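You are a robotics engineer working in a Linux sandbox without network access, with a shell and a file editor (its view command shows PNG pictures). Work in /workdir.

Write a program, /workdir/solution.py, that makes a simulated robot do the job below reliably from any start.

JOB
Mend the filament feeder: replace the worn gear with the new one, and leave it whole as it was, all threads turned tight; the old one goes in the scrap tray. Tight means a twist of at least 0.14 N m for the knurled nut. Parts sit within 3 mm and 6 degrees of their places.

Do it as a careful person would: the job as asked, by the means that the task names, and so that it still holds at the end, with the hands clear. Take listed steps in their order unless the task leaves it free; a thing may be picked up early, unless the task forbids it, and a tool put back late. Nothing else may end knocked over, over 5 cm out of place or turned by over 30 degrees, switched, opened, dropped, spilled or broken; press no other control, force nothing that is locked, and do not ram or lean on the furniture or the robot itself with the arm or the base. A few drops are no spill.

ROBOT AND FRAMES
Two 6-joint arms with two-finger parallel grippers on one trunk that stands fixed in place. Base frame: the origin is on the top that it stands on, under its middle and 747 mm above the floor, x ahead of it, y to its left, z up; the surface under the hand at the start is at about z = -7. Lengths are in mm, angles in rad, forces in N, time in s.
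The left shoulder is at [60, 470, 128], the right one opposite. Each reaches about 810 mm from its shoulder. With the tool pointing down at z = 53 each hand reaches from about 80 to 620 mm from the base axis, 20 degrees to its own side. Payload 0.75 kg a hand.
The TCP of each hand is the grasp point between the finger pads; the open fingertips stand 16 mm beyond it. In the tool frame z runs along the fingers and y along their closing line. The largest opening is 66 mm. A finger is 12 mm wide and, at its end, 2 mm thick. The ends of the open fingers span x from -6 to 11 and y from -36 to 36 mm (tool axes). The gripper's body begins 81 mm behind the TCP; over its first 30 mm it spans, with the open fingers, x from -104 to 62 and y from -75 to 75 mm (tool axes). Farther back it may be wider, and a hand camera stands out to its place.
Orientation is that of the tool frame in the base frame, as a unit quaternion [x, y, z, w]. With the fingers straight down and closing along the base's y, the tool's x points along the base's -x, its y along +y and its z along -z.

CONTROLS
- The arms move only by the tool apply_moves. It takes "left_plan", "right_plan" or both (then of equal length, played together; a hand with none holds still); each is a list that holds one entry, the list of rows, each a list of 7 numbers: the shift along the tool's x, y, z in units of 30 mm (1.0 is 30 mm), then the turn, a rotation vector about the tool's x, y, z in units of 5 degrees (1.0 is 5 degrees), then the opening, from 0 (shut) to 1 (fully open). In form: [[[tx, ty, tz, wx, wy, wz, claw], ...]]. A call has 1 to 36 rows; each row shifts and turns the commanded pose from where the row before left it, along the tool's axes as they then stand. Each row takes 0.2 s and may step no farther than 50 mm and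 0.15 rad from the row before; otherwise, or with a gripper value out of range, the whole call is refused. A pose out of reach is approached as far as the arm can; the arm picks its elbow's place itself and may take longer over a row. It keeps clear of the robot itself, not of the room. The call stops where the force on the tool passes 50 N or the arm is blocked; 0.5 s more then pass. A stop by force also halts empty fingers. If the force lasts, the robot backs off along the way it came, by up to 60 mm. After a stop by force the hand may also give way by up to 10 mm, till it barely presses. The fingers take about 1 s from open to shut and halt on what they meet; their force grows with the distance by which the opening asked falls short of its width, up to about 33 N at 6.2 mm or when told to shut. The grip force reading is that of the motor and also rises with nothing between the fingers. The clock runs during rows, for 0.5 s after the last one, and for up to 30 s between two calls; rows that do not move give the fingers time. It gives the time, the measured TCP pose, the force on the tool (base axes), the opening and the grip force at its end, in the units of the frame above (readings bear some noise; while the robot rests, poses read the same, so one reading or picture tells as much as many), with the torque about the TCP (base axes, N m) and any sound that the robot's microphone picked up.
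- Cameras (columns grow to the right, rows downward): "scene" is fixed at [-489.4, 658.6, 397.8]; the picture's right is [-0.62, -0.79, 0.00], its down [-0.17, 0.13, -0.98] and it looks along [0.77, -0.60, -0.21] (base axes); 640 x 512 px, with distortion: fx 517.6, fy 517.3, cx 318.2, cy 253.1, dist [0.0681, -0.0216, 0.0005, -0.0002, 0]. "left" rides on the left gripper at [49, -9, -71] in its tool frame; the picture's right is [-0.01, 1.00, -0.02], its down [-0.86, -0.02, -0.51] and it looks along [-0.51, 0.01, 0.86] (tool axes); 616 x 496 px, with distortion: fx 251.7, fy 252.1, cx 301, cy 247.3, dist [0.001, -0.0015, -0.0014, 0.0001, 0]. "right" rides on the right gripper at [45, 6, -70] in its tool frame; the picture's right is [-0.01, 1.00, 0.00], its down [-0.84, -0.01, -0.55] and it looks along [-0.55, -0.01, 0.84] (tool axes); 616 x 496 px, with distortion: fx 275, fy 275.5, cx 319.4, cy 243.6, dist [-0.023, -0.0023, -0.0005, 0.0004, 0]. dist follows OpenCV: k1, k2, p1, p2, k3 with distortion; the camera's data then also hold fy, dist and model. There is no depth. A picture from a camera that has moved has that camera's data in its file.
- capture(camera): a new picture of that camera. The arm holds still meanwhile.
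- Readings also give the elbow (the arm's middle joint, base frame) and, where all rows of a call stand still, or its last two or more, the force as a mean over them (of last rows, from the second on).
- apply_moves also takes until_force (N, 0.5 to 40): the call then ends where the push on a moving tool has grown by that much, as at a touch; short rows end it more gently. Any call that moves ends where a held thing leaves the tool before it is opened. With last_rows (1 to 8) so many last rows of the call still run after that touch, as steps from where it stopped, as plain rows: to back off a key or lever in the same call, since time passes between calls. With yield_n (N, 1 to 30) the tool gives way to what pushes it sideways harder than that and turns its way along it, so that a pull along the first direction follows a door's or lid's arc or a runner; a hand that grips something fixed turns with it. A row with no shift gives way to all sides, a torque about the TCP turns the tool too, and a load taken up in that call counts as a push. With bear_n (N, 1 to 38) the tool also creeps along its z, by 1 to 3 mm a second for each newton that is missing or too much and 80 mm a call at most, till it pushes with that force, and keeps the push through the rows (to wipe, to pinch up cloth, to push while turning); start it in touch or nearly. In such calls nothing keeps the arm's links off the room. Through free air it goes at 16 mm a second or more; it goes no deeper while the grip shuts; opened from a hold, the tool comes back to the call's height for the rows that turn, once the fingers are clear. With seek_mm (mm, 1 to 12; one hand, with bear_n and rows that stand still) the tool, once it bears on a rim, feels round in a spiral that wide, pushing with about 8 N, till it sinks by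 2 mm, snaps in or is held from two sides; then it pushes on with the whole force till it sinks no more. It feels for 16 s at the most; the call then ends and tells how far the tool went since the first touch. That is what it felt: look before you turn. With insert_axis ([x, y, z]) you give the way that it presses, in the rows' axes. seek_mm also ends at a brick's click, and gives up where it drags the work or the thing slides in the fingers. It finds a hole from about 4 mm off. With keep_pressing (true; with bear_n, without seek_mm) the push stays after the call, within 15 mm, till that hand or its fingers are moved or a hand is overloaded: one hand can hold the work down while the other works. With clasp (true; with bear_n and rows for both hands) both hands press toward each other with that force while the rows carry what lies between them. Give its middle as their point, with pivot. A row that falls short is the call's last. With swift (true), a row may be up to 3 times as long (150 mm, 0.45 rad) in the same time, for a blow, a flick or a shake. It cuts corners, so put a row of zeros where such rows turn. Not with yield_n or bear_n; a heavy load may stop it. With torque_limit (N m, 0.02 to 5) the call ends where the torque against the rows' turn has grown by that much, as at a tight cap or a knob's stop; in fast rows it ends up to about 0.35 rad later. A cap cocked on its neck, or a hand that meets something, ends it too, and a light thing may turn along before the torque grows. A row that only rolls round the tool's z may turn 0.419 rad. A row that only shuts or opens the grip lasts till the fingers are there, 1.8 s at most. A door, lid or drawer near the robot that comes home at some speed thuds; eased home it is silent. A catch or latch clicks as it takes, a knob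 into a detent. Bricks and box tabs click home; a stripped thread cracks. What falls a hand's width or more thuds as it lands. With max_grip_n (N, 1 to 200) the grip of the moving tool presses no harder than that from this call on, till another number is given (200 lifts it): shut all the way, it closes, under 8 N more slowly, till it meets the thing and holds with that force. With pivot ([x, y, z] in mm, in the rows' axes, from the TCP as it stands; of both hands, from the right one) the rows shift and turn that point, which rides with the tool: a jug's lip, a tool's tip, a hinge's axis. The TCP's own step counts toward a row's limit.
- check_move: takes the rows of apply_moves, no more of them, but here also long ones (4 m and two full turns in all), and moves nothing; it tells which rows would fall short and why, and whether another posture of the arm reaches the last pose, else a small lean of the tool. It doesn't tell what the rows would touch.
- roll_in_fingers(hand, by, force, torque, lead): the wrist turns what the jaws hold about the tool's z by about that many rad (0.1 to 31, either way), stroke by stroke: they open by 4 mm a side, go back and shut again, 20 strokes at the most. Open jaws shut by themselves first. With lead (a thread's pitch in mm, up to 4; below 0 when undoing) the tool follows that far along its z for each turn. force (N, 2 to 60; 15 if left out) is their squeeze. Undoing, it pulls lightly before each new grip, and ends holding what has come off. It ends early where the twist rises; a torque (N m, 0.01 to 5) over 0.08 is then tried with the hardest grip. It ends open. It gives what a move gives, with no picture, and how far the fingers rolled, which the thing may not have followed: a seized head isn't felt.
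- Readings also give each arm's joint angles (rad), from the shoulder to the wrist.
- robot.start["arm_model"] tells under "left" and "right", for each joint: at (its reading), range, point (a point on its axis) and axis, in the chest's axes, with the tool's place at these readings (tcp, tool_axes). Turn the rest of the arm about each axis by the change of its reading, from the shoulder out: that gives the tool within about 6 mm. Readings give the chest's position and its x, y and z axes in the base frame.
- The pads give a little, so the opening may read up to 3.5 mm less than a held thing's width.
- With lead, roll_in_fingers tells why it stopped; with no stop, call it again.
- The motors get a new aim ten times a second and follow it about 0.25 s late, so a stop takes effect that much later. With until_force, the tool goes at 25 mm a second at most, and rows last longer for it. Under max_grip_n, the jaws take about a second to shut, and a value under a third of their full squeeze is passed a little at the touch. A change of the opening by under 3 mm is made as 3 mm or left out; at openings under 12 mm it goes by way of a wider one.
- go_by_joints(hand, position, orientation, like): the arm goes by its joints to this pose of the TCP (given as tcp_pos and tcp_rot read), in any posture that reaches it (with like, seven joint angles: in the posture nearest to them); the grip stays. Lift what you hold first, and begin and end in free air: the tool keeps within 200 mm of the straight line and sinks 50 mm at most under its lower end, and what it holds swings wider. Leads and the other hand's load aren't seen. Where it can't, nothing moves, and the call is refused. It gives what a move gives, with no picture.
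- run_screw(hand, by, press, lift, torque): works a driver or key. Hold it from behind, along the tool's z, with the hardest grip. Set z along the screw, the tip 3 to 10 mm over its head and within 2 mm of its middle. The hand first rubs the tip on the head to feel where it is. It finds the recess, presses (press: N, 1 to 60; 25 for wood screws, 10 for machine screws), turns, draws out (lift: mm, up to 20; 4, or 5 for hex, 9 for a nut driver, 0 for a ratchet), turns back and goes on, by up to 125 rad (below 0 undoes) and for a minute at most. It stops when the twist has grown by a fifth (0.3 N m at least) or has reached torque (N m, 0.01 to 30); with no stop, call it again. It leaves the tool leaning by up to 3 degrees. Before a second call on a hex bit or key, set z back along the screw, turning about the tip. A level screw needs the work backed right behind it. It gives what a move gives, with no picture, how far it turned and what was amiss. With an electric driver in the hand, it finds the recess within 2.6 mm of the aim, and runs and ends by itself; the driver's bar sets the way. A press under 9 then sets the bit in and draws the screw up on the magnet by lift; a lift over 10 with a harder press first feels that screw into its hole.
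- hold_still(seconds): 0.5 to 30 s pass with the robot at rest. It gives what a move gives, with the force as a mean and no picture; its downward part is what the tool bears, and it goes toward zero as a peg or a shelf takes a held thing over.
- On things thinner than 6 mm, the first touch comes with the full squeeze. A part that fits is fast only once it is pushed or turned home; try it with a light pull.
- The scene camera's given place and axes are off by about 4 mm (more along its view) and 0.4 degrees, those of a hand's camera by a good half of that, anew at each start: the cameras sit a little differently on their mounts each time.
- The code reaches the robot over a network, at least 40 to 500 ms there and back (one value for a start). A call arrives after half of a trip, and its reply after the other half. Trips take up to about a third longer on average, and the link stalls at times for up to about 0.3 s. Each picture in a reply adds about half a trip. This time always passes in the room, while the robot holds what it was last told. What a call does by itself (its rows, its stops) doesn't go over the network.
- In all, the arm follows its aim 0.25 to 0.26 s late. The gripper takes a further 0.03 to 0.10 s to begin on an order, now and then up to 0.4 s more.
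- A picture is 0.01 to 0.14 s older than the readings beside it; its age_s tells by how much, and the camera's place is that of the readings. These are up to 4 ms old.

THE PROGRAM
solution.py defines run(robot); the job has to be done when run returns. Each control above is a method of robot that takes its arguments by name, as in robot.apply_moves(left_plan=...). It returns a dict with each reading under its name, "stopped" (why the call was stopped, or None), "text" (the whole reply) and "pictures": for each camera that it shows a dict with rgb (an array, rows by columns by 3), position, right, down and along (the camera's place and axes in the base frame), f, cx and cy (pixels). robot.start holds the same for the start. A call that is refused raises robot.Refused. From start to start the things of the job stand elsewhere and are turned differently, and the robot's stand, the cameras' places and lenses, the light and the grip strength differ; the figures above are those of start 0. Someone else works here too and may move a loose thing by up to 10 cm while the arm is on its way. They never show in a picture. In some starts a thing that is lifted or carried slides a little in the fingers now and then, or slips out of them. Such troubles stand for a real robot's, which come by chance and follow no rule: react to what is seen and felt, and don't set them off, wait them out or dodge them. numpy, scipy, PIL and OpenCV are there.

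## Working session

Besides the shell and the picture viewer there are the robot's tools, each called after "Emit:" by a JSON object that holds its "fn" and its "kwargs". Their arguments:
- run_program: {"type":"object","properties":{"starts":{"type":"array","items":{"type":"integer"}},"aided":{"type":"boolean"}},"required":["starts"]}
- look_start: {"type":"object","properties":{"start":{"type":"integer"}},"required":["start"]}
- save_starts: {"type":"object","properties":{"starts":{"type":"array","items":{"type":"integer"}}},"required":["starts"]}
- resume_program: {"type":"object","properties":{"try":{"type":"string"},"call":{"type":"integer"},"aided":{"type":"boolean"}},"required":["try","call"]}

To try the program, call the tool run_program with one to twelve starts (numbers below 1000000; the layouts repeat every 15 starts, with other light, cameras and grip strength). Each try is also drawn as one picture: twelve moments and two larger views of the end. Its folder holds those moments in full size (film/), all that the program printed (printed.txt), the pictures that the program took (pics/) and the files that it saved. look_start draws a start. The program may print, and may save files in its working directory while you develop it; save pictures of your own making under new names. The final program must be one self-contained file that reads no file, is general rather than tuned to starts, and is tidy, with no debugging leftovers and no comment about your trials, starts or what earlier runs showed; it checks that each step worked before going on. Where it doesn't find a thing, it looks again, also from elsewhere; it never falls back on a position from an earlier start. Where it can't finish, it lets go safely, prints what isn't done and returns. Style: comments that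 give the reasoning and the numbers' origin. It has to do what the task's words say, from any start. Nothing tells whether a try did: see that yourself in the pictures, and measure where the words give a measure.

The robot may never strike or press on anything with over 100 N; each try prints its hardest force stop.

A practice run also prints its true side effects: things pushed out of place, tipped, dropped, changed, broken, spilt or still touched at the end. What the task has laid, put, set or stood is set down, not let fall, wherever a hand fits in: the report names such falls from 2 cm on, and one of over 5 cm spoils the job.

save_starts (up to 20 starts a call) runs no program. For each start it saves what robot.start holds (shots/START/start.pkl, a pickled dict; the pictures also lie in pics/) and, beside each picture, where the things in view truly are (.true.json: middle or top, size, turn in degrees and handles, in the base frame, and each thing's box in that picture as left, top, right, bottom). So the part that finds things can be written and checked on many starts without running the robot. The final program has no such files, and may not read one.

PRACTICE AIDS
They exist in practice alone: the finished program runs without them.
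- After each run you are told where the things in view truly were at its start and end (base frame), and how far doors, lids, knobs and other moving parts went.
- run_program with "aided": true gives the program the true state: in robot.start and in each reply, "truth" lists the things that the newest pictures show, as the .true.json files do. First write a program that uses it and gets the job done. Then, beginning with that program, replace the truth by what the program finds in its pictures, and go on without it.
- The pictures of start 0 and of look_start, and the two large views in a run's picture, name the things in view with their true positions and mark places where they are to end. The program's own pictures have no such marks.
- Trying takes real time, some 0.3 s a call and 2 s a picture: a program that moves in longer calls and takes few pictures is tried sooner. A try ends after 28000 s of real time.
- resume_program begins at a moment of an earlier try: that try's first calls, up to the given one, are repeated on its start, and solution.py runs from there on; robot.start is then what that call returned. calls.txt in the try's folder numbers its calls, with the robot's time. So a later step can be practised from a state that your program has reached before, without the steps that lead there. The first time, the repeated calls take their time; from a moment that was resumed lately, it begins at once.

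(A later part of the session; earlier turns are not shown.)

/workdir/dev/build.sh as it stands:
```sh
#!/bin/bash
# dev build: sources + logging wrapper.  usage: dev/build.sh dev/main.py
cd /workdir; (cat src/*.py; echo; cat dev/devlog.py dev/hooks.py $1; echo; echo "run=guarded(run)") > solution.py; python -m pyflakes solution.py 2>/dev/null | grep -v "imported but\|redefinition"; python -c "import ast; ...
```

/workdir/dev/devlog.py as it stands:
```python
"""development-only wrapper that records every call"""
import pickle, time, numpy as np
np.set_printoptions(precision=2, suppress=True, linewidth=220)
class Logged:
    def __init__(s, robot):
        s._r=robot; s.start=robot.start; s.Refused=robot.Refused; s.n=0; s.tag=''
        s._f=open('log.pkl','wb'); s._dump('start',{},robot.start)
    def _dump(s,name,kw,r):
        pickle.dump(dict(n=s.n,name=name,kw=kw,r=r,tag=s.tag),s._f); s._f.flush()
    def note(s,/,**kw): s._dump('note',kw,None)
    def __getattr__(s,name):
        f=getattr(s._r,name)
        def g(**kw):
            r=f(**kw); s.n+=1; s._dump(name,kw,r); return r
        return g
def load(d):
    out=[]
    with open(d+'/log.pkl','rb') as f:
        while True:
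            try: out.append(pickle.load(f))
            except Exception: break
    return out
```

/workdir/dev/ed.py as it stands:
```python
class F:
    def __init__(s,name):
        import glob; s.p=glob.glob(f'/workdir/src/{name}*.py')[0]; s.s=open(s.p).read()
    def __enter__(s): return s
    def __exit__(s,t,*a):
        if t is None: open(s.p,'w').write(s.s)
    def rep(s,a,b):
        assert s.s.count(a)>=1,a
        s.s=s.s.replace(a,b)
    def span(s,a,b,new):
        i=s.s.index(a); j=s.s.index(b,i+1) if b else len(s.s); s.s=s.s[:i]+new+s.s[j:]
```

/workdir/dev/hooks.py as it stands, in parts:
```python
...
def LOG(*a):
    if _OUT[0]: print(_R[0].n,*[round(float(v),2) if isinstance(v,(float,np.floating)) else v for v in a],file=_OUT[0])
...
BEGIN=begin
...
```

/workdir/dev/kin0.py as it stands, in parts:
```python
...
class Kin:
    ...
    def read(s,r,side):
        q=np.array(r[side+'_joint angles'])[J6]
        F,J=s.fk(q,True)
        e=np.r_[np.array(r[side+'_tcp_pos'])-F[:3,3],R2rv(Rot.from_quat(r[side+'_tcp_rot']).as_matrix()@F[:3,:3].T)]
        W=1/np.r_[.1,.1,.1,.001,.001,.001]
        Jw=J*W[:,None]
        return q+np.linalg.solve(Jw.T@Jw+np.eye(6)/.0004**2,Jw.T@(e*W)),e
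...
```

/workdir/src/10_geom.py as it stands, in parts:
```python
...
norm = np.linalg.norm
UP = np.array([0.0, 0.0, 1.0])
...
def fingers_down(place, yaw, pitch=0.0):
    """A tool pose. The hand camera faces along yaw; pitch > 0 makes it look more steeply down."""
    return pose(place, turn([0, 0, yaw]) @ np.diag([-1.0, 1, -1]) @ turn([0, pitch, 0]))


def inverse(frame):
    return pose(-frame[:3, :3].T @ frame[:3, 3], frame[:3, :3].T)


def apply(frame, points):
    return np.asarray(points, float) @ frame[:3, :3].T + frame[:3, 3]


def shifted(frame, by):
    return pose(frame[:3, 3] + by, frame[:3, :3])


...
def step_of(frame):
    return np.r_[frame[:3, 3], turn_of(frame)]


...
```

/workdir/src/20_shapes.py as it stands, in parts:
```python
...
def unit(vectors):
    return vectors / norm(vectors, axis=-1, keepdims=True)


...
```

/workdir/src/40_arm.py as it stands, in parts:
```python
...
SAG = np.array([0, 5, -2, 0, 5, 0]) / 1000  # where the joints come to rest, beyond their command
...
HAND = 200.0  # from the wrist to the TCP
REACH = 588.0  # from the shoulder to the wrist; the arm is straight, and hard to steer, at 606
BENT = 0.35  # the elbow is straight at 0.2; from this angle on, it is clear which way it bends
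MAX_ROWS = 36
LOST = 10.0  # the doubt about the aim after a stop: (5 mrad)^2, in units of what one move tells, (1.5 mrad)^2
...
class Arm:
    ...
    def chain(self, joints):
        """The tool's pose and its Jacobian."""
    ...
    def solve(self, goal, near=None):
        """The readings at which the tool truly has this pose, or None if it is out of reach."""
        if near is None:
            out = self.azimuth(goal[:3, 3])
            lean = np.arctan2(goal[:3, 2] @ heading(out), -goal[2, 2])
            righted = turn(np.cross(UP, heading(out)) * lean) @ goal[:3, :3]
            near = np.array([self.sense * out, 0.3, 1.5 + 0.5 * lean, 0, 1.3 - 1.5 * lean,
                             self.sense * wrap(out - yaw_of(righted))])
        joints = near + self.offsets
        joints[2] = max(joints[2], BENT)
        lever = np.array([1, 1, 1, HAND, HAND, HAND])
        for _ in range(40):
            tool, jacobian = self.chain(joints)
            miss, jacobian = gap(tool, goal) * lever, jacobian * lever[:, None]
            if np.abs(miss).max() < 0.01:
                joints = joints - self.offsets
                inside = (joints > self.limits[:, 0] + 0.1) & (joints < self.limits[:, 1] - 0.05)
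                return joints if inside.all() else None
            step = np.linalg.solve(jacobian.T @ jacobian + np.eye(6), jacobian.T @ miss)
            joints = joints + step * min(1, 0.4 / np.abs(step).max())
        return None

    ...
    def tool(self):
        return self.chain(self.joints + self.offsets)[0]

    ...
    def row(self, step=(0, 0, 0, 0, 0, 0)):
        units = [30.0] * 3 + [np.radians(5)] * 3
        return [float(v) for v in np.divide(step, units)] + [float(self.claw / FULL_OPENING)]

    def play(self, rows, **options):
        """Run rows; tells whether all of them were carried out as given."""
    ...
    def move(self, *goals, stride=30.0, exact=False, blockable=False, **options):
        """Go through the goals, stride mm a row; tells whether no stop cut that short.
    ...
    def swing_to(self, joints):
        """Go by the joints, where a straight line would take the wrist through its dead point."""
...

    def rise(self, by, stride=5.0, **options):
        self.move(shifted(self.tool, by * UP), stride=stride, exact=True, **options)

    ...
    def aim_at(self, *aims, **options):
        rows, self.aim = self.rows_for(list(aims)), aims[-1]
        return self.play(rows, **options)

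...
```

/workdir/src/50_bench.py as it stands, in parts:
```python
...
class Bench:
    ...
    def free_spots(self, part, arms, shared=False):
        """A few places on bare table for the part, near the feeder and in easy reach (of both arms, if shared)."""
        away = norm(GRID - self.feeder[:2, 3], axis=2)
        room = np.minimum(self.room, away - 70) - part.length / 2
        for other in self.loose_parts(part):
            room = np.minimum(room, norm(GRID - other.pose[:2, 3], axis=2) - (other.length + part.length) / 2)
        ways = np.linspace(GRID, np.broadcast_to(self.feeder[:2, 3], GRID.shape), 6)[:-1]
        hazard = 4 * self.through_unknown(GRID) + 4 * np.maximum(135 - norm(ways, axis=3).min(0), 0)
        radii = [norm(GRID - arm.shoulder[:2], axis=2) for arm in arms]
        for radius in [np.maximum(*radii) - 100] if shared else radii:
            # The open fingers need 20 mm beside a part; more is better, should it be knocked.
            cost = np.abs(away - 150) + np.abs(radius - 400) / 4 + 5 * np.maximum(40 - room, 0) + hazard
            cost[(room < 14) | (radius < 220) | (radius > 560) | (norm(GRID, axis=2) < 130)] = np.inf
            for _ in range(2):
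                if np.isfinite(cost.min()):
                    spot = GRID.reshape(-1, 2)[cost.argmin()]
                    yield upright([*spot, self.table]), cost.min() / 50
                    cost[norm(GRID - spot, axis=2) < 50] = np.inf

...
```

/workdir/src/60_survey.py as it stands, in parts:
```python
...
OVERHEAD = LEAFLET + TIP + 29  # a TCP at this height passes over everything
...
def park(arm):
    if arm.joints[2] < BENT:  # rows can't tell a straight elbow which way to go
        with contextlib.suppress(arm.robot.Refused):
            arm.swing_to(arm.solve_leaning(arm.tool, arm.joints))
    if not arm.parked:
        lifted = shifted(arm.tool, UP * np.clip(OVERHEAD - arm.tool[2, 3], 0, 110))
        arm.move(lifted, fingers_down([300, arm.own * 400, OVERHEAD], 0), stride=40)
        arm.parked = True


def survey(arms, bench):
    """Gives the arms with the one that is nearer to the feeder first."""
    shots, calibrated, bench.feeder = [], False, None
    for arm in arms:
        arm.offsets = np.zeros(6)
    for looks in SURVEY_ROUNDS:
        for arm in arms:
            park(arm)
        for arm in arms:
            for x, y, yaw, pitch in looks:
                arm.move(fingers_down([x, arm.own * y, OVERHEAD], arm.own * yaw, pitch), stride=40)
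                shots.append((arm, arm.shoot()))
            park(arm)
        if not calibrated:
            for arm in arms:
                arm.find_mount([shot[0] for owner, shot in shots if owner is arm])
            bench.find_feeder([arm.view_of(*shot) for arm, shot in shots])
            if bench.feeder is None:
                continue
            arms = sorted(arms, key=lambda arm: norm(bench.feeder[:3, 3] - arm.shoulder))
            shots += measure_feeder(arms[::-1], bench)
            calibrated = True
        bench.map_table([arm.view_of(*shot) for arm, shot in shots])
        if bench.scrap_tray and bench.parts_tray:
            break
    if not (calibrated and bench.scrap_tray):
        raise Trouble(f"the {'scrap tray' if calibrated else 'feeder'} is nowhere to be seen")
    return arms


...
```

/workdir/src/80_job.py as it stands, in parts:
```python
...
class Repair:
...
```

```bash
cd /workdir && cat > /tmp/e10.py <<'EOF'
exec(open('/workdir/dev/ed.py').read())
with F('40') as f:
    f.rep('''        joints[2] = max(joints[2], BENT)
''','')
    f.rep('''    def rise(self, by''','''    def bend(self):
        """Drawn in, a straight elbow may fold backward and jam; as the forearm swings down, it bends the right way."""
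        self.aim_at(self.joints - [0, 0.17, 0, 0, 0, 0])  # up by the 100 mm that the hand may then sink
        self.aim_at(*(self.joints + [0, 0, by, 0, -by, 0] for by in np.linspace(0, BENT + 0.1 - self.joints[2], 12)))
        LOG('  bent', self.joints, self.tool[:3, 3])

    def rise(self, by''')
with F('60') as f:
    f.span('''    if arm.joints[2] < BENT:''','''    if not arm.parked:''','''    for _ in range(2):
        if arm.joints[2] < BENT:
            arm.bend()
''')
EOF
python /tmp/e10.py; cat > dev/exp_el.py <<'EOF'
def run(robot):
    robot=BEGIN(robot); rp=Repair(robot)
    for a in rp.arms: park(a)
    print([a.tool[:3,3].round() for a in rp.arms])
EOF
dev/build.sh dev/exp_el.py; python - <<'EOF'
import pickle,numpy as np
S=pickle.load(open('/tmp/starts.pkl','rb'))
print(sorted((round(np.linalg.norm(np.subtract(s['left_tcp_pos'],s['right_tcp_pos'])[:2])),n) for n,s in S.items())[:8])
EOF
```

```text
[(226, 191), (227, 3), (227, 6), (234, 137), (243, 112), (249, 102), (250, 144), (258, 21)]
```

Emit:
{"fn": "run_program", "kwargs": {"starts": [56,196,191,13], "aided": true}}

```text
start 56: the program ran to its end; ended at 10 s after 5 calls; force stops 0; side effects: none; picture: runs/047_start56/film.png
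truly, at the start (base frame, mm): feeder body middle [125.0, 65.0, 40.0], turned -83.0 degrees; idler bearing middle [123.0, 83.0, 52.0], turned -83.0 degrees; new gear middle [200.0, 232.0, 7.0], turned 151.0 degrees; feeder cover middle [125.0, 65.0, 71.0], turned -83.0 degrees; knurled nut middle [121.0, 102.0, 82.0], turned -83.0 degrees; knurled nut middle [130.0, 28.0, 82.0], turned 119.0 degrees; feed knob middle [126.0, 63.0, 85.0], turned -83.0 degrees; worn gear middle [126.0, 63.0, 56.0], turned -83.0 degrees; scrap tray top [265.0, -130.0, -3.0], turned -75.0 degrees; leaflet middle [555.0, -18.0, 125.0], turned -89.0 degrees; scrap tray middle [265.0, -130.0, 3.0], turned -75.0 degrees; parts tray middle [259.0, 266.0, -2.0], turned -95.0 degrees; toy crab middle [457.0, -389.0, 4.0], turned -22.0 degrees; clicker case middle [190.0, -378.0, 4.0], turned -17.0 degrees
truly, at the end (base frame, mm): feeder body middle [125.0, 65.0, 40.0], turned -83.0 degrees; idler bearing middle [123.0, 83.0, 52.0], turned -83.0 degrees; new gear middle [200.0, 232.0, 7.0], turned 151.0 degrees; feeder cover middle [125.0, 65.0, 71.0], turned -83.0 degrees; knurled nut middle [121.0, 102.0, 82.0], turned -83.0 degrees; knurled nut middle [130.0, 28.0, 82.0], turned 119.0 degrees; feed knob middle [126.0, 63.0, 85.0], turned -83.0 degrees; worn gear middle [126.0, 63.0, 56.0], turned -83.0 degrees; scrap tray top [265.0, -130.0, -3.0], turned -75.0 degrees; leaflet middle [555.0, -18.0, 125.0], turned -89.0 degrees; scrap tray middle [265.0, -130.0, 3.0], turned -75.0 degrees; parts tray middle [259.0, 266.0, -2.0], turned -95.0 degrees
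CRASH

start 196: the program ran to its end; ended at 9 s after 4 calls; force stops 0; side effects: none; picture: runs/047_start196/film.png
truly, at the start (base frame, mm): feeder body middle [138.0, 52.0, 40.0], turned 109.0 degrees; idler bearing middle [144.0, 34.0, 51.0], turned 109.0 degrees; new gear middle [249.0, -97.0, 6.0], turned -110.0 degrees; feeder cover middle [138.0, 52.0, 71.0], turned 109.0 degrees; knurled nut middle [150.0, 16.0, 82.0], turned 109.0 degrees; knurled nut middle [126.0, 88.0, 82.0], turned -62.0 degrees; feed knob middle [137.0, 54.0, 85.0], turned 109.0 degrees; worn gear middle [137.0, 54.0, 55.0], turned 109.0 degrees; scrap tray top [22.0, 236.0, -4.0], turned 122.0 degrees; parts tray middle [242.0, -154.0, -3.0], turned 144.0 degrees; scrap tray middle [22.0, 236.0, 2.0], turned 122.0 degrees
truly, at the end (base frame, mm): feeder body middle [138.0, 52.0, 40.0], turned 109.0 degrees; idler bearing middle [144.0, 34.0, 51.0], turned 109.0 degrees; new gear middle [249.0, -97.0, 6.0], turned -110.0 degrees; feeder cover middle [138.0, 52.0, 71.0], turned 109.0 degrees; knurled nut middle [150.0, 16.0, 82.0], turned 109.0 degrees; knurled nut middle [126.0, 88.0, 82.0], turned -62.0 degrees; feed knob middle [137.0, 54.0, 85.0], turned 109.0 degrees; worn gear middle [137.0, 54.0, 55.0], turned 109.0 degrees; scrap tray top [22.0, 236.0, -4.0], turned 122.0 degrees; parts tray middle [242.0, -154.0, -3.0], turned 144.0 degrees
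[array([303., 398., 310.]), array([ 302., -401.,  309.])]

start 191: the program ran to its end; ended at 11 s after 4 calls; force stops 0; side effects: none; picture: runs/047_start191/film.png
truly, at the start (base frame, mm): feeder body middle [125.0, 65.0, 40.0], turned -83.0 degrees; idler bearing middle [123.0, 83.0, 52.0], turned -83.0 degrees; new gear middle [200.0, 232.0, 7.0], turned 151.0 degrees; feeder cover middle [125.0, 65.0, 71.0], turned -83.0 degrees; knurled nut middle [121.0, 102.0, 82.0], turned -83.0 degrees; knurled nut middle [130.0, 28.0, 82.0], turned 119.0 degrees; feed knob middle [126.0, 64.0, 85.0], turned -83.0 degrees; worn gear middle [126.0, 64.0, 56.0], turned -83.0 degrees; scrap tray top [265.0, -130.0, -3.0], turned -75.0 degrees; scrap tray middle [265.0, -130.0, 3.0], turned -75.0 degrees; leaflet middle [555.0, -18.0, 125.0], turned -89.0 degrees; parts tray middle [259.0, 266.0, -2.0], turned -95.0 degrees; clicker case middle [190.0, -378.0, 4.0], turned -17.0 degrees
truly, at the end (base frame, mm): feeder body middle [125.0, 65.0, 40.0], turned -83.0 degrees; idler bearing middle [123.0, 83.0, 52.0], turned -83.0 degrees; new gear middle [200.0, 232.0, 7.0], turned 151.0 degrees; feeder cover middle [125.0, 65.0, 71.0], turned -83.0 degrees; knurled nut middle [121.0, 102.0, 82.0], turned -83.0 degrees; knurled nut middle [130.0, 28.0, 82.0], turned 119.0 degrees; feed knob middle [126.0, 64.0, 85.0], turned -83.0 degrees; worn gear middle [126.0, 64.0, 56.0], turned -83.0 degrees; scrap tray top [265.0, -130.0, -3.0], turned -75.0 degrees; clicker case middle [190.0, -378.0, 4.0], turned -17.0 degrees; toy crab middle [457.0, -388.0, 4.0], turned -22.0 degrees; parts tray middle [259.0, 266.0, -2.0], turned -95.0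 degrees; scrap tray middle [265.0, -130.0, 3.0], turned -75.0 degrees
[array([300., 402., 310.]), array([ 300., -402.,  307.])]

start 13: the program ran to its end; ended at 9 s after 4 calls; force stops 0; side effects: none; picture: runs/047_start13/film.png
truly, at the start (base frame, mm): feeder body middle [145.0, -88.0, 43.0], turned 73.0 degrees; idler bearing middle [140.0, -106.0, 54.0], turned 73.0 degrees; feeder cover middle [145.0, -88.0, 74.0], turned 73.0 degrees; knurled nut middle [134.0, -124.0, 84.0], turned 73.0 degrees; knurled nut middle [156.0, -53.0, 84.0], turned 73.0 degrees; feed knob middle [146.0, -86.0, 88.0], turned 73.0 degrees; worn gear middle [146.0, -86.0, 58.0], turned 73.0 degrees; scrap tray top [236.0, 91.0, 0.0], turned 17.0 degrees; scrap tray middle [236.0, 91.0, 6.0], turned 17.0 degrees; clicker case middle [413.0, 305.0, 7.0], turned 151.0 degrees; parts tray middle [-32.0, -190.0, 1.0], turned 53.0 degrees
truly, at the end (base frame, mm): feeder body middle [145.0, -88.0, 43.0], turned 73.0 degrees; idler bearing middle [140.0, -106.0, 54.0], turned 73.0 degrees; feeder cover middle [145.0, -88.0, 74.0], turned 73.0 degrees; knurled nut middle [134.0, -124.0, 84.0], turned 73.0 degrees; knurled nut middle [156.0, -53.0, 84.0], turned 73.0 degrees; feed knob middle [146.0, -86.0, 88.0], turned 73.0 degrees; worn gear middle [146.0, -86.0, 58.0], turned 73.0 degrees; scrap tray top [236.0, 91.0, 0.0], turned 17.0 degrees; clicker case middle [413.0, 305.0, 7.0], turned 151.0 degrees; scrap tray middle [236.0, 91.0, 6.0], turned 17.0 degrees
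[array([302., 402., 309.]), array([ 303., -399.,  309.])]
```

```bash
cd /workdir && grep . runs/047*/out.txt | cut -c1-200
```

```text
runs/047_start13/out.txt:2   bent [1.12 0.64 0.45 0.   1.91 1.12] [286.77   0.26 275.18]
runs/047_start191/out.txt:3   bent [ 1.12  0.68  0.46 -0.    1.86  1.12] [291.77  13.18 250.  ]
runs/047_start196/out.txt:3   bent [1.1  0.58 0.44 0.   1.97 1.1 ] [286.1  -22.77 303.67]
runs/047_start56/out.txt:3   bent [0.99 0.95 0.03 0.   2.02 0.98] [365.8   -6.55 224.99]
runs/047_start56/out.txt:5   bent [ 0.99  0.92  0.03 -0.    1.9   0.98] [377.32  11.7  243.03]
runs/047_start56/out.txt:5 CRASH Traceback (most recent call last):
runs/047_start56/out.txt:  File "solution.py", line 2060, in g
runs/047_start56/out.txt:    try: f(robot)
runs/047_start56/out.txt:         ~^^^^^^^
runs/047_start56/out.txt:  File "solution.py", line 2065, in run
runs/047_start56/out.txt:    for a in rp.arms: park(a)
runs/047_start56/out.txt:                      ~~~~^^^
runs/047_start56/out.txt:  File "solution.py", line 1167, in park
runs/047_start56/out.txt:    arm.move(lifted, fingers_down([300, arm.own * 400, OVERHEAD], 0), stride=40)
runs/047_start56/out.txt:    ~~~~~~~~^^^^^^^^^^^^^^^^^^^^^^^^^^^^^^^^^^^^^^^^^^^^^^^^^^^^^^^^^^^^^^^^^^^^
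runs/047_start56/out.txt:  File "solution.py", line 617, in move
runs/047_start56/out.txt:    path = self.plan(goals, stride)
runs/047_start56/out.txt:  File "solution.py", line 579, in plan
runs/047_start56/out.txt:    path.append(self.solve_leaning(frame, path[-1]))
runs/047_start56/out.txt:                ~~~~~~~~~~~~~~~~~~^^^^^^^^^^^^^^^^^
runs/047_start56/out.txt:  File "solution.py", line 533, in solve_leaning
runs/047_start56/out.txt:    raise Trouble(f"the {self.side} arm can't reach {np.round(frame[:3, 3])}")
runs/047_start56/out.txt:<run_path>.Trouble: the right arm can't reach [377.  12. 277.]
```

```bash
cd /workdir && cat > /tmp/e11.py <<'EOF'
exec(open('/workdir/dev/ed.py').read())
with F('40') as f:
    f.span('''        self.aim_at(*(self.joints + [0, 0, by''','''        LOG('  bent''','''        outward = unit(apply(self.tool, [0, 0, -HAND]) - self.shoulder) @ self.tool[:3, :3]
        self.play([self.row([*outward * 3, 0, 0, 0])] * 8)  # ends once the arm is stretched
        self.aim_at(*(self.joints + [0, 0, by, 0, -by, 0] for by in np.linspace(0, 0.3, 12)))
''')
    f.rep("BENT = 0.35","BENT = 0.25")
with F('60') as f:
    f.span('''    for _ in range(2):
        if arm.joints[2] < BENT:''','''

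def survey''','''    for _ in range(5):
        if arm.joints[2] < BENT:
            arm.bend()
        elif not arm.parked:
            lifted = shifted(arm.tool, UP * np.clip(OVERHEAD - arm.tool[2, 3], 0, 110))
            arm.move(lifted, fingers_down([300, arm.own * 400, OVERHEAD], 0), stride=40)
            arm.parked = True
''')
EOF
python /tmp/e11.py; cat > dev/exp_el.py <<'EOF'
def run(robot):
    robot=BEGIN(robot); rp=Repair(robot)
    for a in rp.arms: park(a)
    print([a.tool[:3,3].round() for a in rp.arms])
    rng=np.random.default_rng(0)
    for a in rp.arms*3:   # jam it on purpose
        j=np.array([rng.uniform(0.98,1.12),rng.uniform(0.86,0.9),0.22,0,1.95,1.0])
        a.aim_at(*np.linspace(a.joints,j,20)[1:])
        outward = unit(apply(a.tool, [0, 0, -HAND]) - a.shoulder) @ a.tool[:3, :3]
        a.play([a.row([*outward * 3, 0, 0, 0])] * 8)
        a.aim_at(*(a.joints + [0, 0, by, 0, -by, 0] for by in np.linspace(0, -rng.uniform(0.05,0.25), 12)))
        LOG('JAM',a.side,a.joints,a.tool[:3,3]); park(a); LOG('PARK',a.tool[:3,3])
EOF
dev/build.sh dev/exp_el.py
```

```text
(no output)
```

Emit:
{"fn": "run_program", "kwargs": {"starts": [56], "aided": true}}

```text
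start 56: the program ran to its end; ended at 101 s after 46 calls; force stops 0; side effects: none; picture: runs/048_start56/film.png
truly, at the start (base frame, mm): feeder body middle [125.0, 65.0, 40.0], turned -83.0 degrees; idler bearing middle [123.0, 83.0, 52.0], turned -83.0 degrees; new gear middle [200.0, 232.0, 7.0], turned 151.0 degrees; feeder cover middle [125.0, 65.0, 71.0], turned -83.0 degrees; knurled nut middle [121.0, 102.0, 82.0], turned -83.0 degrees; knurled nut middle [130.0, 28.0, 82.0], turned 119.0 degrees; feed knob middle [126.0, 63.0, 85.0], turned -83.0 degrees; worn gear middle [126.0, 63.0, 56.0], turned -83.0 degrees; scrap tray top [265.0, -130.0, -3.0], turned -75.0 degrees; leaflet middle [555.0, -18.0, 125.0], turned -89.0 degrees; scrap tray middle [265.0, -130.0, 3.0], turned -75.0 degrees; parts tray middle [259.0, 266.0, -2.0], turned -95.0 degrees; toy crab middle [457.0, -389.0, 4.0], turned -22.0 degrees; clicker case middle [190.0, -378.0, 4.0], turned -17.0 degrees
truly, at the end (base frame, mm): feeder body middle [125.0, 65.0, 40.0], turned -83.0 degrees; idler bearing middle [123.0, 83.0, 52.0], turned -83.0 degrees; new gear middle [200.0, 232.0, 7.0], turned 151.0 degrees; feeder cover middle [125.0, 65.0, 71.0], turned -83.0 degrees; knurled nut middle [121.0, 102.0, 82.0], turned -83.0 degrees; knurled nut middle [130.0, 28.0, 82.0], turned 119.0 degrees; feed knob middle [126.0, 63.0, 85.0], turned -83.0 degrees; worn gear middle [126.0, 63.0, 56.0], turned -83.0 degrees; scrap tray top [265.0, -130.0, -3.0], turned -75.0 degrees; clicker case middle [190.0, -378.0, 4.0], turned -17.0 degrees; toy crab middle [457.0, -389.0, 4.0], turned -22.0 degrees; parts tray middle [259.0, 266.0, -2.0], turned -95.0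 degrees; scrap tray middle [265.0, -130.0, 3.0], turned -75.0 degrees
[array([302., 399., 311.]), array([ 299., -403.,  309.])]
```

```bash
cd /workdir && cat runs/048*/out.txt | cut -c1-190
```

```text
3     ! right  {'right hand out of reach, approached as far as the arm can': 'row 1 (row 1: the arm is stretched; short by 4.0 mm and 0.0 rad)'}
4   bent [0.99 0.74 0.43 0.   1.81 0.98] [365.27  -8.2  231.61]
7     ! left  {'left hand out of reach, approached as far as the arm can': 'row 1 (row 1: the arm is stretched; short by 4.0 mm and 0.0 rad)'}
8 JAM left [ 1.07  0.86  0.21 -0.01  1.98  1.  ] [322.91  -9.66 223.38]
10     ! left  {'left hand out of reach, approached as far as the arm can': 'row 2 (row 2: the arm is stretched; short by 4.0 mm and 0.0 rad)'}
11   bent [ 1.07  0.92  0.04 -0.01  1.91  1.  ] [335.14 -32.5  244.6 ]
13     ! left  {'left hand out of reach, approached as far as the arm can': 'row 2 (row 2: the arm is stretched; short by 4.0 mm and 0.0 rad)'}
14   bent [ 1.07  0.87  0.04 -0.01  1.77  1.  ] [345.59 -51.03 283.65]
16     ! left  {'left hand out of reach, approached as far as the arm can': 'row 2 (row 2: the arm is stretched; short by 4.0 mm and 0.0 rad)'}
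17   bent [ 1.07  0.81  0.06 -0.    1.6   1.  ] [354.34 -65.7  330.86]
19     ! left  {'left hand out of reach, approached as far as the arm can': 'row 2 (row 2: the arm is stretched; short by 5.0 mm and 0.0 rad)'}
20   bent [ 1.07  0.77  0.04 -0.01  1.48  1.  ] [358.4  -72.   380.76]
22     ! left  {'left hand out of reach, approached as far as the arm can': 'row 2 (row 2: the arm is stretched; short by 4.0 mm and 0.0 rad)'}
23   bent [ 1.07  0.72  0.04 -0.01  1.34  1.  ] [359.42 -73.24 436.46]
23 PARK [359.42 -73.24 436.46]
24     ! right  {'right hand out of reach, approached as far as the arm can': 'row 15 (row 15: the arm would meet the other arm; short by 3.0 mm and 0.0 rad)'}
25     ! right  {'right hand out of reach, approached as far as the arm can': 'row 4 (row 4: the arm is stretched; short by 4.0 mm and 0.0 rad)'}
26     ! right  {'right hand out of reach, approached as far as the arm can': 'row 3 (row 3: the arm would meet the other arm; short by 6.0 mm and 0.0 rad)'}
26 JAM right [ 0.83  0.73  0.31 -0.01  2.04  0.83] [408.06 -90.05 263.3 ]
27     ! right  {'right hand out of reach, approached as far as the arm can': 'row 1 (row 1: joint 3 at its end (1 is at the shoulder); short by 5.0 mm and 0.052 rad)'}
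27 PARK [409.61 -88.22 272.4 ]
28     ! left  {'left hand out of reach, approached as far as the arm can': 'row 10 (row 10: the arm is stretched; short by 5.0 mm and 0.017 rad)'}
29     ! left  {'left hand out of reach, approached as far as the arm can': 'row 2 (row 2: the arm is stretched; short by 6.0 mm and 0.0 rad)'}
30 JAM left [ 1.07  0.66  0.25 -0.    1.64  1.  ] [337.55 -38.15 349.27]
32     ! left  {'left hand out of reach, approached as far as the arm can': 'row 1 (row 1: the arm is stretched; short by 5.0 mm and 0.0 rad)'}
33   bent [ 1.08  0.57  0.49 -0.01  1.4   0.98] [346.75 -57.63 335.76]
34 PARK [302.38 402.4  312.44]
36     ! right  {'right hand out of reach, approached as far as the arm can': 'row 1 (row 1: the arm is stretched; short by 4.0 mm and 0.0 rad)'}
37 JAM right [ 1.12  0.8   0.34 -0.02  1.9   1.  ] [304.41  21.89 219.19]
38 PARK [ 302.42 -401.74  306.42]
40     ! left  {'left hand out of reach, approached as far as the arm can': 'row 2 (row 2: the arm is stretched; short by 5.0 mm and 0.0 rad)'}
41 JAM left [ 1.11  0.73  0.33 -0.02  1.99  1.  ] [297.31   1.8  263.33]
42 PARK [303.26 401.35 308.25]
44     ! right  {'right hand out of reach, approached as far as the arm can': 'row 4 (row 4: the arm is stretched; short by 3.0 mm and 0.0 rad)'}
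45 JAM right [ 1.02  0.78  0.35 -0.01  1.96  1.  ] [342.32 -15.52 230.26]
46 PARK [ 302.39 -399.34  307.31]
```

```bash
cd /workdir && cat > dev/exp_el.py <<'EOF'
def run(robot):
    robot=BEGIN(robot); rp=Repair(robot)
    for a in rp.arms: park(a)
    rng=np.random.default_rng(0)
    def cross(a,sign,over,n):
        e=[a.joints[2]]
        outward = unit(apply(a.tool, [0, 0, -HAND]) - a.shoulder) @ a.tool[:3, :3]
        a.play([a.row([*outward * 2, 0, 0, 0])] * 30); e.append(a.joints[2])
        swing=step_of(inverse(a.tool)@a.chain(a.joints+a.offsets+[0,sign*0.12/n,0,0,0,0])[0]); out=np.r_[outward,0,0,0]
        ok=a.play([a.row(over*out)]+[a.row()]*3+[a.row(swing)]*n+[a.row(swing-6*out)]); e.append(a.joints[2])
        LOG('CROSS',a.side,sign,over,n,np.round(e,3).tolist(),ok,a.tool[:3,3].round())
    for a in rp.arms:
        j=np.array([1.05,0.86,0.3,0,1.9,1.0])
        a.aim_at(*np.linspace(a.joints,j,20)[1:])
        for over,n in ((2,3),(2,3),(2,8),(1,3),(1,3),(0,3)):
            for sign in (-1,1):
                if (a.joints[2]>0.2)==(sign<0):
                    if sign>0 and a.tool[2,3]<290 or sign<0 and a.tool[2,3]>300: a.aim_at(a.aim-[0,sign*0.12,0,0,0,0])
                    cross(a,sign,over,n)
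        park(a)
EOF
dev/build.sh dev/exp_el.py
```

```text
(no output)
```

Emit:
{"fn": "run_program", "kwargs": {"starts": [196], "aided": true}}

```text
start 196: the program ran to its end; ended at 94 s after 43 calls; force stops 0; side effects: none; picture: runs/049_start196/film.png
truly, at the start (base frame, mm): feeder body middle [138.0, 52.0, 40.0], turned 109.0 degrees; idler bearing middle [144.0, 34.0, 51.0], turned 109.0 degrees; new gear middle [249.0, -97.0, 6.0], turned -110.0 degrees; feeder cover middle [138.0, 52.0, 71.0], turned 109.0 degrees; knurled nut middle [150.0, 16.0, 82.0], turned 109.0 degrees; knurled nut middle [126.0, 88.0, 82.0], turned -62.0 degrees; feed knob middle [137.0, 54.0, 85.0], turned 109.0 degrees; worn gear middle [137.0, 54.0, 55.0], turned 109.0 degrees; scrap tray top [22.0, 236.0, -4.0], turned 122.0 degrees; parts tray middle [242.0, -154.0, -3.0], turned 144.0 degrees; scrap tray middle [22.0, 236.0, 2.0], turned 122.0 degrees
truly, at the end (base frame, mm): feeder body middle [138.0, 52.0, 40.0], turned 109.0 degrees; idler bearing middle [144.0, 34.0, 51.0], turned 109.0 degrees; new gear middle [249.0, -97.0, 6.0], turned -110.0 degrees; feeder cover middle [138.0, 52.0, 71.0], turned 109.0 degrees; knurled nut middle [150.0, 16.0, 82.0], turned 109.0 degrees; knurled nut middle [126.0, 88.0, 82.0], turned -62.0 degrees; feed knob middle [137.0, 54.0, 85.0], turned 109.0 degrees; worn gear middle [137.0, 54.0, 55.0], turned 109.0 degrees; scrap tray top [22.0, 236.0, -4.0], turned 122.0 degrees; parts tray middle [242.0, -154.0, -3.0], turned 144.0 degrees
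```

```bash
cd /workdir && grep -v "is stretched" runs/049*/out.txt | cut -c1-190
```

```text
4   bent [1.1  0.6  0.59 0.   1.81 1.1 ] [296.83  -1.41 258.31]
8 CROSS left -1 2 3 [0.223, 0.206, 0.426] True [328.   2. 273.]
10 CROSS left -1 2 3 [0.426, 0.257, 0.421] True [313.  28. 361.]
13 CROSS left -1 2 8 [0.421, 0.248, 0.422] True [313.  31. 364.]
16 CROSS left -1 1 3 [0.454, 0.316, 0.421] True [308.  40. 390.]
19 CROSS left -1 1 3 [0.463, 0.267, 0.454] True [302.  49. 407.]
22 CROSS left -1 0 3 [0.48, 0.274, 0.459] True [297.  58. 427.]
26 CROSS right -1 2 3 [0.417, 0.25, 0.457] True [325.  -3. 277.]
28 CROSS right -1 2 3 [0.457, 0.339, 0.436] True [311. -30. 362.]
31 CROSS right -1 2 8 [0.469, 0.286, 0.41] True [311. -32. 369.]
34 CROSS right -1 1 3 [0.419, 0.262, 0.461] True [305. -42. 390.]
37 CROSS right -1 1 3 [0.436, 0.269, 0.047] True [298. -54. 416.]
39 CROSS right 1 1 3 [0.047, 0.166, 0.449] True [319. -16. 326.]
42 CROSS right -1 0 3 [0.415, 0.253, 0.49] True [314. -26. 348.]
```

```bash
cd /workdir && cat > /tmp/e12.py <<'EOF'
exec(open('/workdir/dev/ed.py').read())
with F('40') as f:
    f.span('''    def bend(self):''','''        LOG('  bent''','''    def bend(self):
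        """Drawn in, a straight elbow may fold backward and jam. Swung down at full stretch, it bends the right way."""
        outward = np.r_[unit(apply(self.tool, [0, 0, -HAND]) - self.shoulder) @ self.tool[:3, :3], 0, 0, 0]
        down = step_of(inverse(self.tool) @ self.chain(self.joints + self.offsets + [0, 0.04, 0, 0, 0, 0])[0])
        self.play([self.row(step) for step in [-down] * 4 + [2 * outward] * 10])  # ends once a row is 3 mm out of reach
        self.play([self.row(step) for step in [0.5 * outward] * 4 + [down] * 3 + [down - 8 * outward]])
        self.aim, self.doubt = self.joints + SAG, np.full(6, LOST)
''')
EOF
python /tmp/e12.py; cat > dev/exp_el.py <<'EOF'
def run(robot):
    robot=BEGIN(robot); rp=Repair(robot)
    for a in rp.arms: park(a)
    rng=np.random.default_rng(0)
    for a in rp.arms:
        for t in range(10):
            j=np.array([rng.uniform(0.98,1.12),rng.uniform(0.86,0.9),0.3,0,1.9,1.0])
            a.aim_at(*np.linspace(a.joints,j,20 if t==0 else 4)[1:])
            out = np.r_[unit(apply(a.tool, [0, 0, -HAND]) - a.shoulder) @ a.tool[:3, :3],0,0,0]
            a.play([a.row(2*out)]*30)
            up=step_of(inverse(a.tool)@a.chain(a.joints+a.offsets+[0,-0.06,0,0,0,0])[0])
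            a.play([a.row(2*out)]+[a.row()]*6+[a.row(up-rng.uniform(2,4)*out),a.row(up-rng.uniform(0,8)*out)])
            LOG('JAM',a.side,a.joints[2],a.tool[2,3])
            for k in range(4):
                if a.joints[2]<BENT: a.bend()
        park(a)
EOF
dev/build.sh dev/exp_el.py
```

```text
(no output)
```

Emit:
{"fn": "run_program", "kwargs": {"starts": [56], "aided": true}}

```text
start 56: the program ran to its end; ended at 131 s after 70 calls; force stops 0; side effects: none; picture: runs/050_start56/film.png
truly, at the start (base frame, mm): feeder body middle [125.0, 65.0, 40.0], turned -83.0 degrees; idler bearing middle [123.0, 83.0, 52.0], turned -83.0 degrees; new gear middle [200.0, 232.0, 7.0], turned 151.0 degrees; feeder cover middle [125.0, 65.0, 71.0], turned -83.0 degrees; knurled nut middle [121.0, 102.0, 82.0], turned -83.0 degrees; knurled nut middle [130.0, 28.0, 82.0], turned 119.0 degrees; feed knob middle [126.0, 63.0, 85.0], turned -83.0 degrees; worn gear middle [126.0, 63.0, 56.0], turned -83.0 degrees; scrap tray top [265.0, -130.0, -3.0], turned -75.0 degrees; leaflet middle [555.0, -18.0, 125.0], turned -89.0 degrees; scrap tray middle [265.0, -130.0, 3.0], turned -75.0 degrees; parts tray middle [259.0, 266.0, -2.0], turned -95.0 degrees; toy crab middle [457.0, -389.0, 4.0], turned -22.0 degrees; clicker case middle [190.0, -378.0, 4.0], turned -17.0 degrees
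truly, at the end (base frame, mm): feeder body middle [125.0, 65.0, 40.0], turned -83.0 degrees; idler bearing middle [123.0, 83.0, 52.0], turned -83.0 degrees; new gear middle [200.0, 232.0, 7.0], turned 151.0 degrees; feeder cover middle [125.0, 65.0, 71.0], turned -83.0 degrees; knurled nut middle [121.0, 102.0, 82.0], turned -83.0 degrees; knurled nut middle [130.0, 28.0, 82.0], turned 119.0 degrees; feed knob middle [126.0, 63.0, 85.0], turned -83.0 degrees; worn gear middle [126.0, 63.0, 56.0], turned -83.0 degrees; scrap tray top [265.0, -130.0, -3.0], turned -75.0 degrees; clicker case middle [190.0, -378.0, 4.0], turned -17.0 degrees; parts tray middle [259.0, 266.0, -2.0], turned -95.0 degrees; toy crab middle [457.0, -389.0, 4.0], turned -22.0 degrees; scrap tray middle [265.0, -130.0, 3.0], turned -75.0 degrees
```

```bash
cd /workdir && grep -v "is stretched" runs/050*/out.txt | cut -c1-190
```

```text
3   bent [0.98 0.79 0.17 0.   2.09 0.98] [346.7  -37.4  267.79]
5   bent [ 0.99  0.72  0.25 -0.    2.05  0.98] [343.81 -40.11 284.17]
9 JAM left 0.21 240.57
11   bent [ 1.07  0.8   0.5  -0.01  1.8   1.  ] [328.02 -15.31 173.79]
14 JAM left 0.55 246.38
17 JAM left 0.37 303.24
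20 JAM left 0.36 321.28
23 JAM left 0.44 309.73
26 JAM left 0.52 316.82
29 JAM left 0.56 308.08
32 JAM left 0.44 305.67
35 JAM left 0.46 305.04
38 JAM left 0.43 302.17
42 JAM right 0.4 246.49
45 JAM right 0.49 301.91
48 JAM right 0.44 300.01
51 JAM right 0.38 318.71
54 JAM right 0.36 304.26
57 JAM right 0.41 318.05
60 JAM right 0.52 304.39
62     ! right  {'right hand out of reach, approached as far as the arm can': 'row 6 (row 6: joint 3 at its end (1 is at the shoulder); short by 5.0 mm and 0.0 rad)'}
63 JAM right 0.55 316.01
66 JAM right 0.47 298.53
69 JAM right 0.52 296.32
```

```bash
cd /workdir && head -12 runs/050*/out.txt | cut -c1-190; python - <<'EOF'
import sys; sys.path.insert(0,'dev')
from devlog import *
L=load('runs/050_start56')
for e in L[:8]:
    print(e['n'],e['name'],e['r']['time'],e['r']['right_joint angles'],e['r']['right_tcp_pos'])
EOF
```

```text
2     ! right  {'right hand out of reach, approached as far as the arm can': 'row 5 (row 5: the arm is stretched; short by 5.0 mm and 0.0 rad)'}
3     ! right  {'right hand out of reach, approached as far as the arm can': 'row 7 (row 7: the arm is stretched; short by 21.0 mm and 0.035 rad)'}
3   bent [0.98 0.79 0.17 0.   2.09 0.98] [346.7  -37.4  267.79]
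4     ! right  {'right hand out of reach, approached as far as the arm can': 'row 4 (row 4: the arm is stretched; short by 12.0 mm and 0.017 rad)'}
5     ! right  {'right hand out of reach, approached as far as the arm can': 'row 7 (row 7: the arm is stretched; short by 10.0 mm and 0.017 rad)'}
5   bent [ 0.99  0.72  0.25 -0.    2.05  0.98] [343.81 -40.11 284.17]
8     ! left  {'left hand out of reach, approached as far as the arm can': 'row 2 (row 2: the arm is stretched; short by 4.0 mm and 0.0 rad)'}
9 JAM left 0.21 240.57
10     ! left  {'left hand out of reach, approached as far as the arm can': 'row 2 (row 2: the arm is stretched; short by 24.0 mm and 0.035 rad)'}
11   bent [ 1.07  0.8   0.5  -0.01  1.8   1.  ] [328.02 -15.31 173.79]
13     ! left  {'left hand out of reach, approached as far as the arm can': 'row 4 (row 4: the arm is stretched; short by 4.0 mm and 0.0 rad)'}
14 JAM left 0.55 246.38
0 start 0.0 [0.986, 0.878, 0.0, 0.185, 0.0, 2.087, 0.983] [352.2, -28.7, 220.4]
1 apply_moves 1.2 [0.986, 0.892, 0.0, 0.14, 0.0, 2.11, 0.983] [351.5, -29.4, 224.4]
2 apply_moves 2.7 [0.986, 0.74, 0.0, 0.173, 0.002, 2.093, 0.981] [342.0, -44.3, 294.9]
3 apply_moves 4.7 [0.984, 0.792, 0.0, 0.175, 0.002, 2.091, 0.983] [346.7, -37.3, 267.8]
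4 apply_moves 6.0 [0.99, 0.672, 0.0, 0.188, -0.003, 2.082, 0.983] [335.3, -52.3, 325.6]
5 apply_moves 8.0 [0.988, 0.721, 0.0, 0.255, -0.002, 2.046, 0.983] [343.9, -40.0, 284.2]
6 apply_moves 11.2 [0.271, -0.33, 0.0, 1.646, 0.016, 1.82, 0.271] [300.5, -400.1, 307.1]
7 apply_moves 15.7 [0.271, -0.33, 0.0, 1.646, 0.016, 1.822, 0.269] [300.1, -400.3, 307.0]
```

```bash
cd /workdir && cat > /tmp/e13.py <<'EOF'
exec(open('/workdir/dev/ed.py').read())
with F('40') as f:
    f.span('''        outward = np.r_[unit(apply(self.tool''','''        self.aim, self.doubt = self.joints + SAG, np.full(6, LOST)
        LOG('  bent''','''        if self.tool[2, 3] < 200:  # it sinks by 45 mm, and the feeder is 100 mm tall
            self.aim_at(self.joints - [0, 0.12, 0, 0, 0, 0])
        out = np.r_[unit(apply(self.tool, [0, 0, -HAND]) - self.shoulder) @ self.tool[:3, :3], 0, 0, 0]
        down = step_of(inverse(self.tool) @ self.chain(self.joints + self.offsets + [0, 0.04, 0, 0, 0, 0])[0])
        self.play([self.row(2 * out)] * 10)  # ends once a row is 3 mm out of reach
        self.play([self.row(2 * out), *[self.row()] * 6, self.row(down - 3 * out), self.row(down - 7 * out)])
''')
EOF
python /tmp/e13.py; cat > dev/exp_el.py <<'EOF'
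def run(robot):
    robot=BEGIN(robot); rp=Repair(robot)
    for a in rp.arms: park(a)
    rng=np.random.default_rng(0)
    for a in rp.arms:
        for t in range(12):
            j=np.array([rng.uniform(0.98,1.12),rng.uniform(0.88,0.92),0.25,0,1.9,1.0])
            a.aim_at(*np.linspace(a.joints,j,20 if t==0 else 4)[1:])
            out = np.r_[unit(apply(a.tool, [0, 0, -HAND]) - a.shoulder) @ a.tool[:3, :3],0,0,0]
            a.play([a.row(2*out)]*30)
            a.play([a.row(2*out)]+[a.row()]*6)
            up=step_of(inverse(a.tool)@a.chain(a.joints+a.offsets+[0,-0.07,0,0,0,0])[0])
            a.play([a.row(up-rng.uniform(1,2)*out+[0,0,0,0,rng.choice([-0.06,0.06]),0]),a.row(up-out),a.row(-3*out)])
            LOG('JAM',a.side,a.joints[2],a.tool[2,3])
            for k in range(4):
                if a.joints[2]<BENT: a.bend()
        park(a)
EOF
dev/build.sh dev/exp_el.py
```

```text
(no output)
```

Emit:
{"fn": "run_program", "kwargs": {"starts": [56], "aided": true}}

```text
start 56: the program ran to its end; ended at 188 s after 121 calls; force stops 0; side effects: none; picture: runs/051_start56/film.png
truly, at the start (base frame, mm): feeder body middle [125.0, 65.0, 40.0], turned -83.0 degrees; idler bearing middle [123.0, 83.0, 52.0], turned -83.0 degrees; new gear middle [200.0, 232.0, 7.0], turned 151.0 degrees; feeder cover middle [125.0, 65.0, 71.0], turned -83.0 degrees; knurled nut middle [121.0, 102.0, 82.0], turned -83.0 degrees; knurled nut middle [130.0, 28.0, 82.0], turned 119.0 degrees; feed knob middle [126.0, 63.0, 85.0], turned -83.0 degrees; worn gear middle [126.0, 63.0, 56.0], turned -83.0 degrees; scrap tray top [265.0, -130.0, -3.0], turned -75.0 degrees; leaflet middle [555.0, -18.0, 125.0], turned -89.0 degrees; scrap tray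 middle [265.0, -130.0, 3.0], turned -75.0 degrees; parts tray middle [259.0, 266.0, -2.0], turned -95.0 degrees; toy crab middle [457.0, -389.0, 4.0], turned -22.0 degrees; clicker case middle [190.0, -378.0, 4.0], turned -17.0 degrees
truly, at the end (base frame, mm): feeder body middle [125.0, 65.0, 40.0], turned -83.0 degrees; idler bearing middle [123.0, 83.0, 52.0], turned -83.0 degrees; new gear middle [200.0, 232.0, 7.0], turned 151.0 degrees; feeder cover middle [125.0, 65.0, 71.0], turned -83.0 degrees; knurled nut middle [121.0, 102.0, 82.0], turned -83.0 degrees; knurled nut middle [130.0, 28.0, 82.0], turned 119.0 degrees; feed knob middle [126.0, 63.0, 85.0], turned -83.0 degrees; worn gear middle [126.0, 63.0, 56.0], turned -83.0 degrees; scrap tray top [265.0, -130.0, -3.0], turned -75.0 degrees; clicker case middle [190.0, -378.0, 4.0], turned -17.0 degrees; parts tray middle [259.0, 266.0, -2.0], turned -95.0 degrees; toy crab middle [457.0, -389.0, 4.0], turned -22.0 degrees; scrap tray middle [265.0, -130.0, 3.0], turned -75.0 degrees
```

```bash
cd /workdir && grep -v "is stretched" runs/051*/out.txt | cut -c1-190
```

```text
3   bent [0.99 1.03 0.03 0.   2.18 0.98] [352.88 -27.58 178.86]
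6   bent [0.99 0.98 0.03 0.   2.17 0.98] [351.8  -28.55 203.25]
8   bent [0.98 1.06 0.04 0.   2.17 0.98] [354.65 -25.12 162.32]
11   bent [ 0.99  0.81  0.5  -0.    1.92  0.98] [353.77 -27.26 172.92]
16 JAM left 0.56 256.51
20 JAM left 0.58 329.24
24 JAM left 0.58 337.43
28 JAM left 0.27 277.7
32 JAM left 0.58 274.03
36 JAM left 0.27 286.3
40 JAM left 0.56 255.55
44 JAM left 0.25 261.39
48 JAM left 0.24 195.95
51   bent [1.07 0.72 0.53 0.01 1.75 1.  ] [324.4  -18.77 207.65]
55 JAM left 0.57 266.72
59 JAM left 0.6 343.71
63 JAM left 0.31 271.94
68 JAM right 0.56 262.45
72 JAM right 0.27 283.62
76 JAM right 0.24 188.8
79   bent [ 1.1   0.76  0.51 -0.    1.76  1.  ] [315.49  26.68 195.54]
83 JAM right 0.26 211.45
87 JAM right 0.26 189.09
91 JAM right 0.57 261.77
95 JAM right 0.24 281.71
97   bent [ 1.09  0.71  0.52 -0.06  1.73  1.01] [329.56  20.47 221.02]
101 JAM right 0.56 272.98
105 JAM right 0.59 329.26
109 JAM right 0.28 279.93
113 JAM right 0.26 189.74
117 JAM right 0.23 193.55
120   bent [1.04 0.76 0.48 0.   1.77 1.  ] [340.12  13.95 202.31]
```

```bash
cd /workdir && cat > /tmp/e14.py <<'EOF'
exec(open('/workdir/dev/ed.py').read())
with F('40') as f:
    f.span('''        if self.tool[2, 3] < 200:  # it sinks''','''        LOG('  bent''','''        waist, shoulder, elbow, *wrist = self.joints
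        for lift, bend in ((0.2, 0), (0, 0), (-0.04, 0.25)):  # 120 mm up, down again, and in
            # The upper arm and the forearm are alike, so the shoulder makes up for half of the elbow's change.
            self.swing_to(np.r_[waist, shoulder - lift + (elbow - STRAIGHT - bend) / 2, STRAIGHT + bend, wrist])
''')
    f.span("BENT = 0.25","MAX_ROWS","STRAIGHT = 0.2  # the elbow's angle then\n")
with F('60') as f:
    f.rep("arm.joints[2] < BENT","arm.joints[2] < STRAIGHT + 0.05")
EOF
python /tmp/e14.py; cat > dev/exp_el.py <<'EOF'
def run(robot):
    robot=BEGIN(robot); rp=Repair(robot); a=rp.arms[1]
    park(rp.arms[0])
    out = np.r_[unit(apply(a.tool, [0, 0, -HAND]) - a.shoulder) @ a.tool[:3, :3],0,0,0]
    a.play([a.row(-3*out)]*3); LOG('JAM',a.joints)
    park(a)
    rng=np.random.default_rng(0)
    for a in rp.arms:
        for t in range(5):
            j=np.array([rng.uniform(0.98,1.12),rng.uniform(0.9,0.95),0.3,0,rng.uniform(1.9,2.15),1.0])
            a.aim_at(*np.linspace(a.joints,j,20 if t==0 else 4)[1:])
            j[2]=0.2; a.swing_to(j); j[1]-=0.2; a.swing_to(j); j[2]=0.1; a.swing_to(j)
            LOG('JAM',a.side,a.joints[2],a.tool[2,3])
            for k in range(4):
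                if a.joints[2]<0.25: a.bend()
        park(a)
EOF
dev/build.sh dev/exp_el.py
```

```text
(no output)
```

Emit:
{"fn": "run_program", "kwargs": {"starts": [56], "aided": true}}

```text
start 56: the program ran to its end; ended at 81 s after 66 calls; force stops 0; side effects: none; picture: runs/052_start56/film.png
truly, at the start (base frame, mm): feeder body middle [125.0, 65.0, 40.0], turned -83.0 degrees; idler bearing middle [123.0, 83.0, 52.0], turned -83.0 degrees; new gear middle [200.0, 232.0, 7.0], turned 151.0 degrees; feeder cover middle [125.0, 65.0, 71.0], turned -83.0 degrees; knurled nut middle [121.0, 102.0, 82.0], turned -83.0 degrees; knurled nut middle [130.0, 28.0, 82.0], turned 119.0 degrees; feed knob middle [126.0, 63.0, 85.0], turned -83.0 degrees; worn gear middle [126.0, 63.0, 56.0], turned -83.0 degrees; scrap tray top [265.0, -130.0, -3.0], turned -75.0 degrees; leaflet middle [555.0, -18.0, 125.0], turned -89.0 degrees; scrap tray middle [265.0, -130.0, 3.0], turned -75.0 degrees; parts tray middle [259.0, 266.0, -2.0], turned -95.0 degrees; toy crab middle [457.0, -389.0, 4.0], turned -22.0 degrees; clicker case middle [190.0, -378.0, 4.0], turned -17.0 degrees
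truly, at the end (base frame, mm): feeder body middle [125.0, 65.0, 40.0], turned -83.0 degrees; idler bearing middle [123.0, 83.0, 52.0], turned -83.0 degrees; new gear middle [200.0, 232.0, 7.0], turned 151.0 degrees; feeder cover middle [125.0, 65.0, 71.0], turned -83.0 degrees; knurled nut middle [121.0, 102.0, 82.0], turned -83.0 degrees; knurled nut middle [130.0, 28.0, 82.0], turned 119.0 degrees; feed knob middle [126.0, 63.0, 85.0], turned -83.0 degrees; worn gear middle [126.0, 63.0, 56.0], turned -83.0 degrees; scrap tray top [265.0, -130.0, -3.0], turned -75.0 degrees; clicker case middle [190.0, -378.0, 4.0], turned -17.0 degrees; toy crab middle [457.0, -389.0, 4.0], turned -22.0 degrees; parts tray middle [259.0, 266.0, -2.0], turned -95.0 degrees; scrap tray middle [265.0, -130.0, 3.0], turned -75.0 degrees
```

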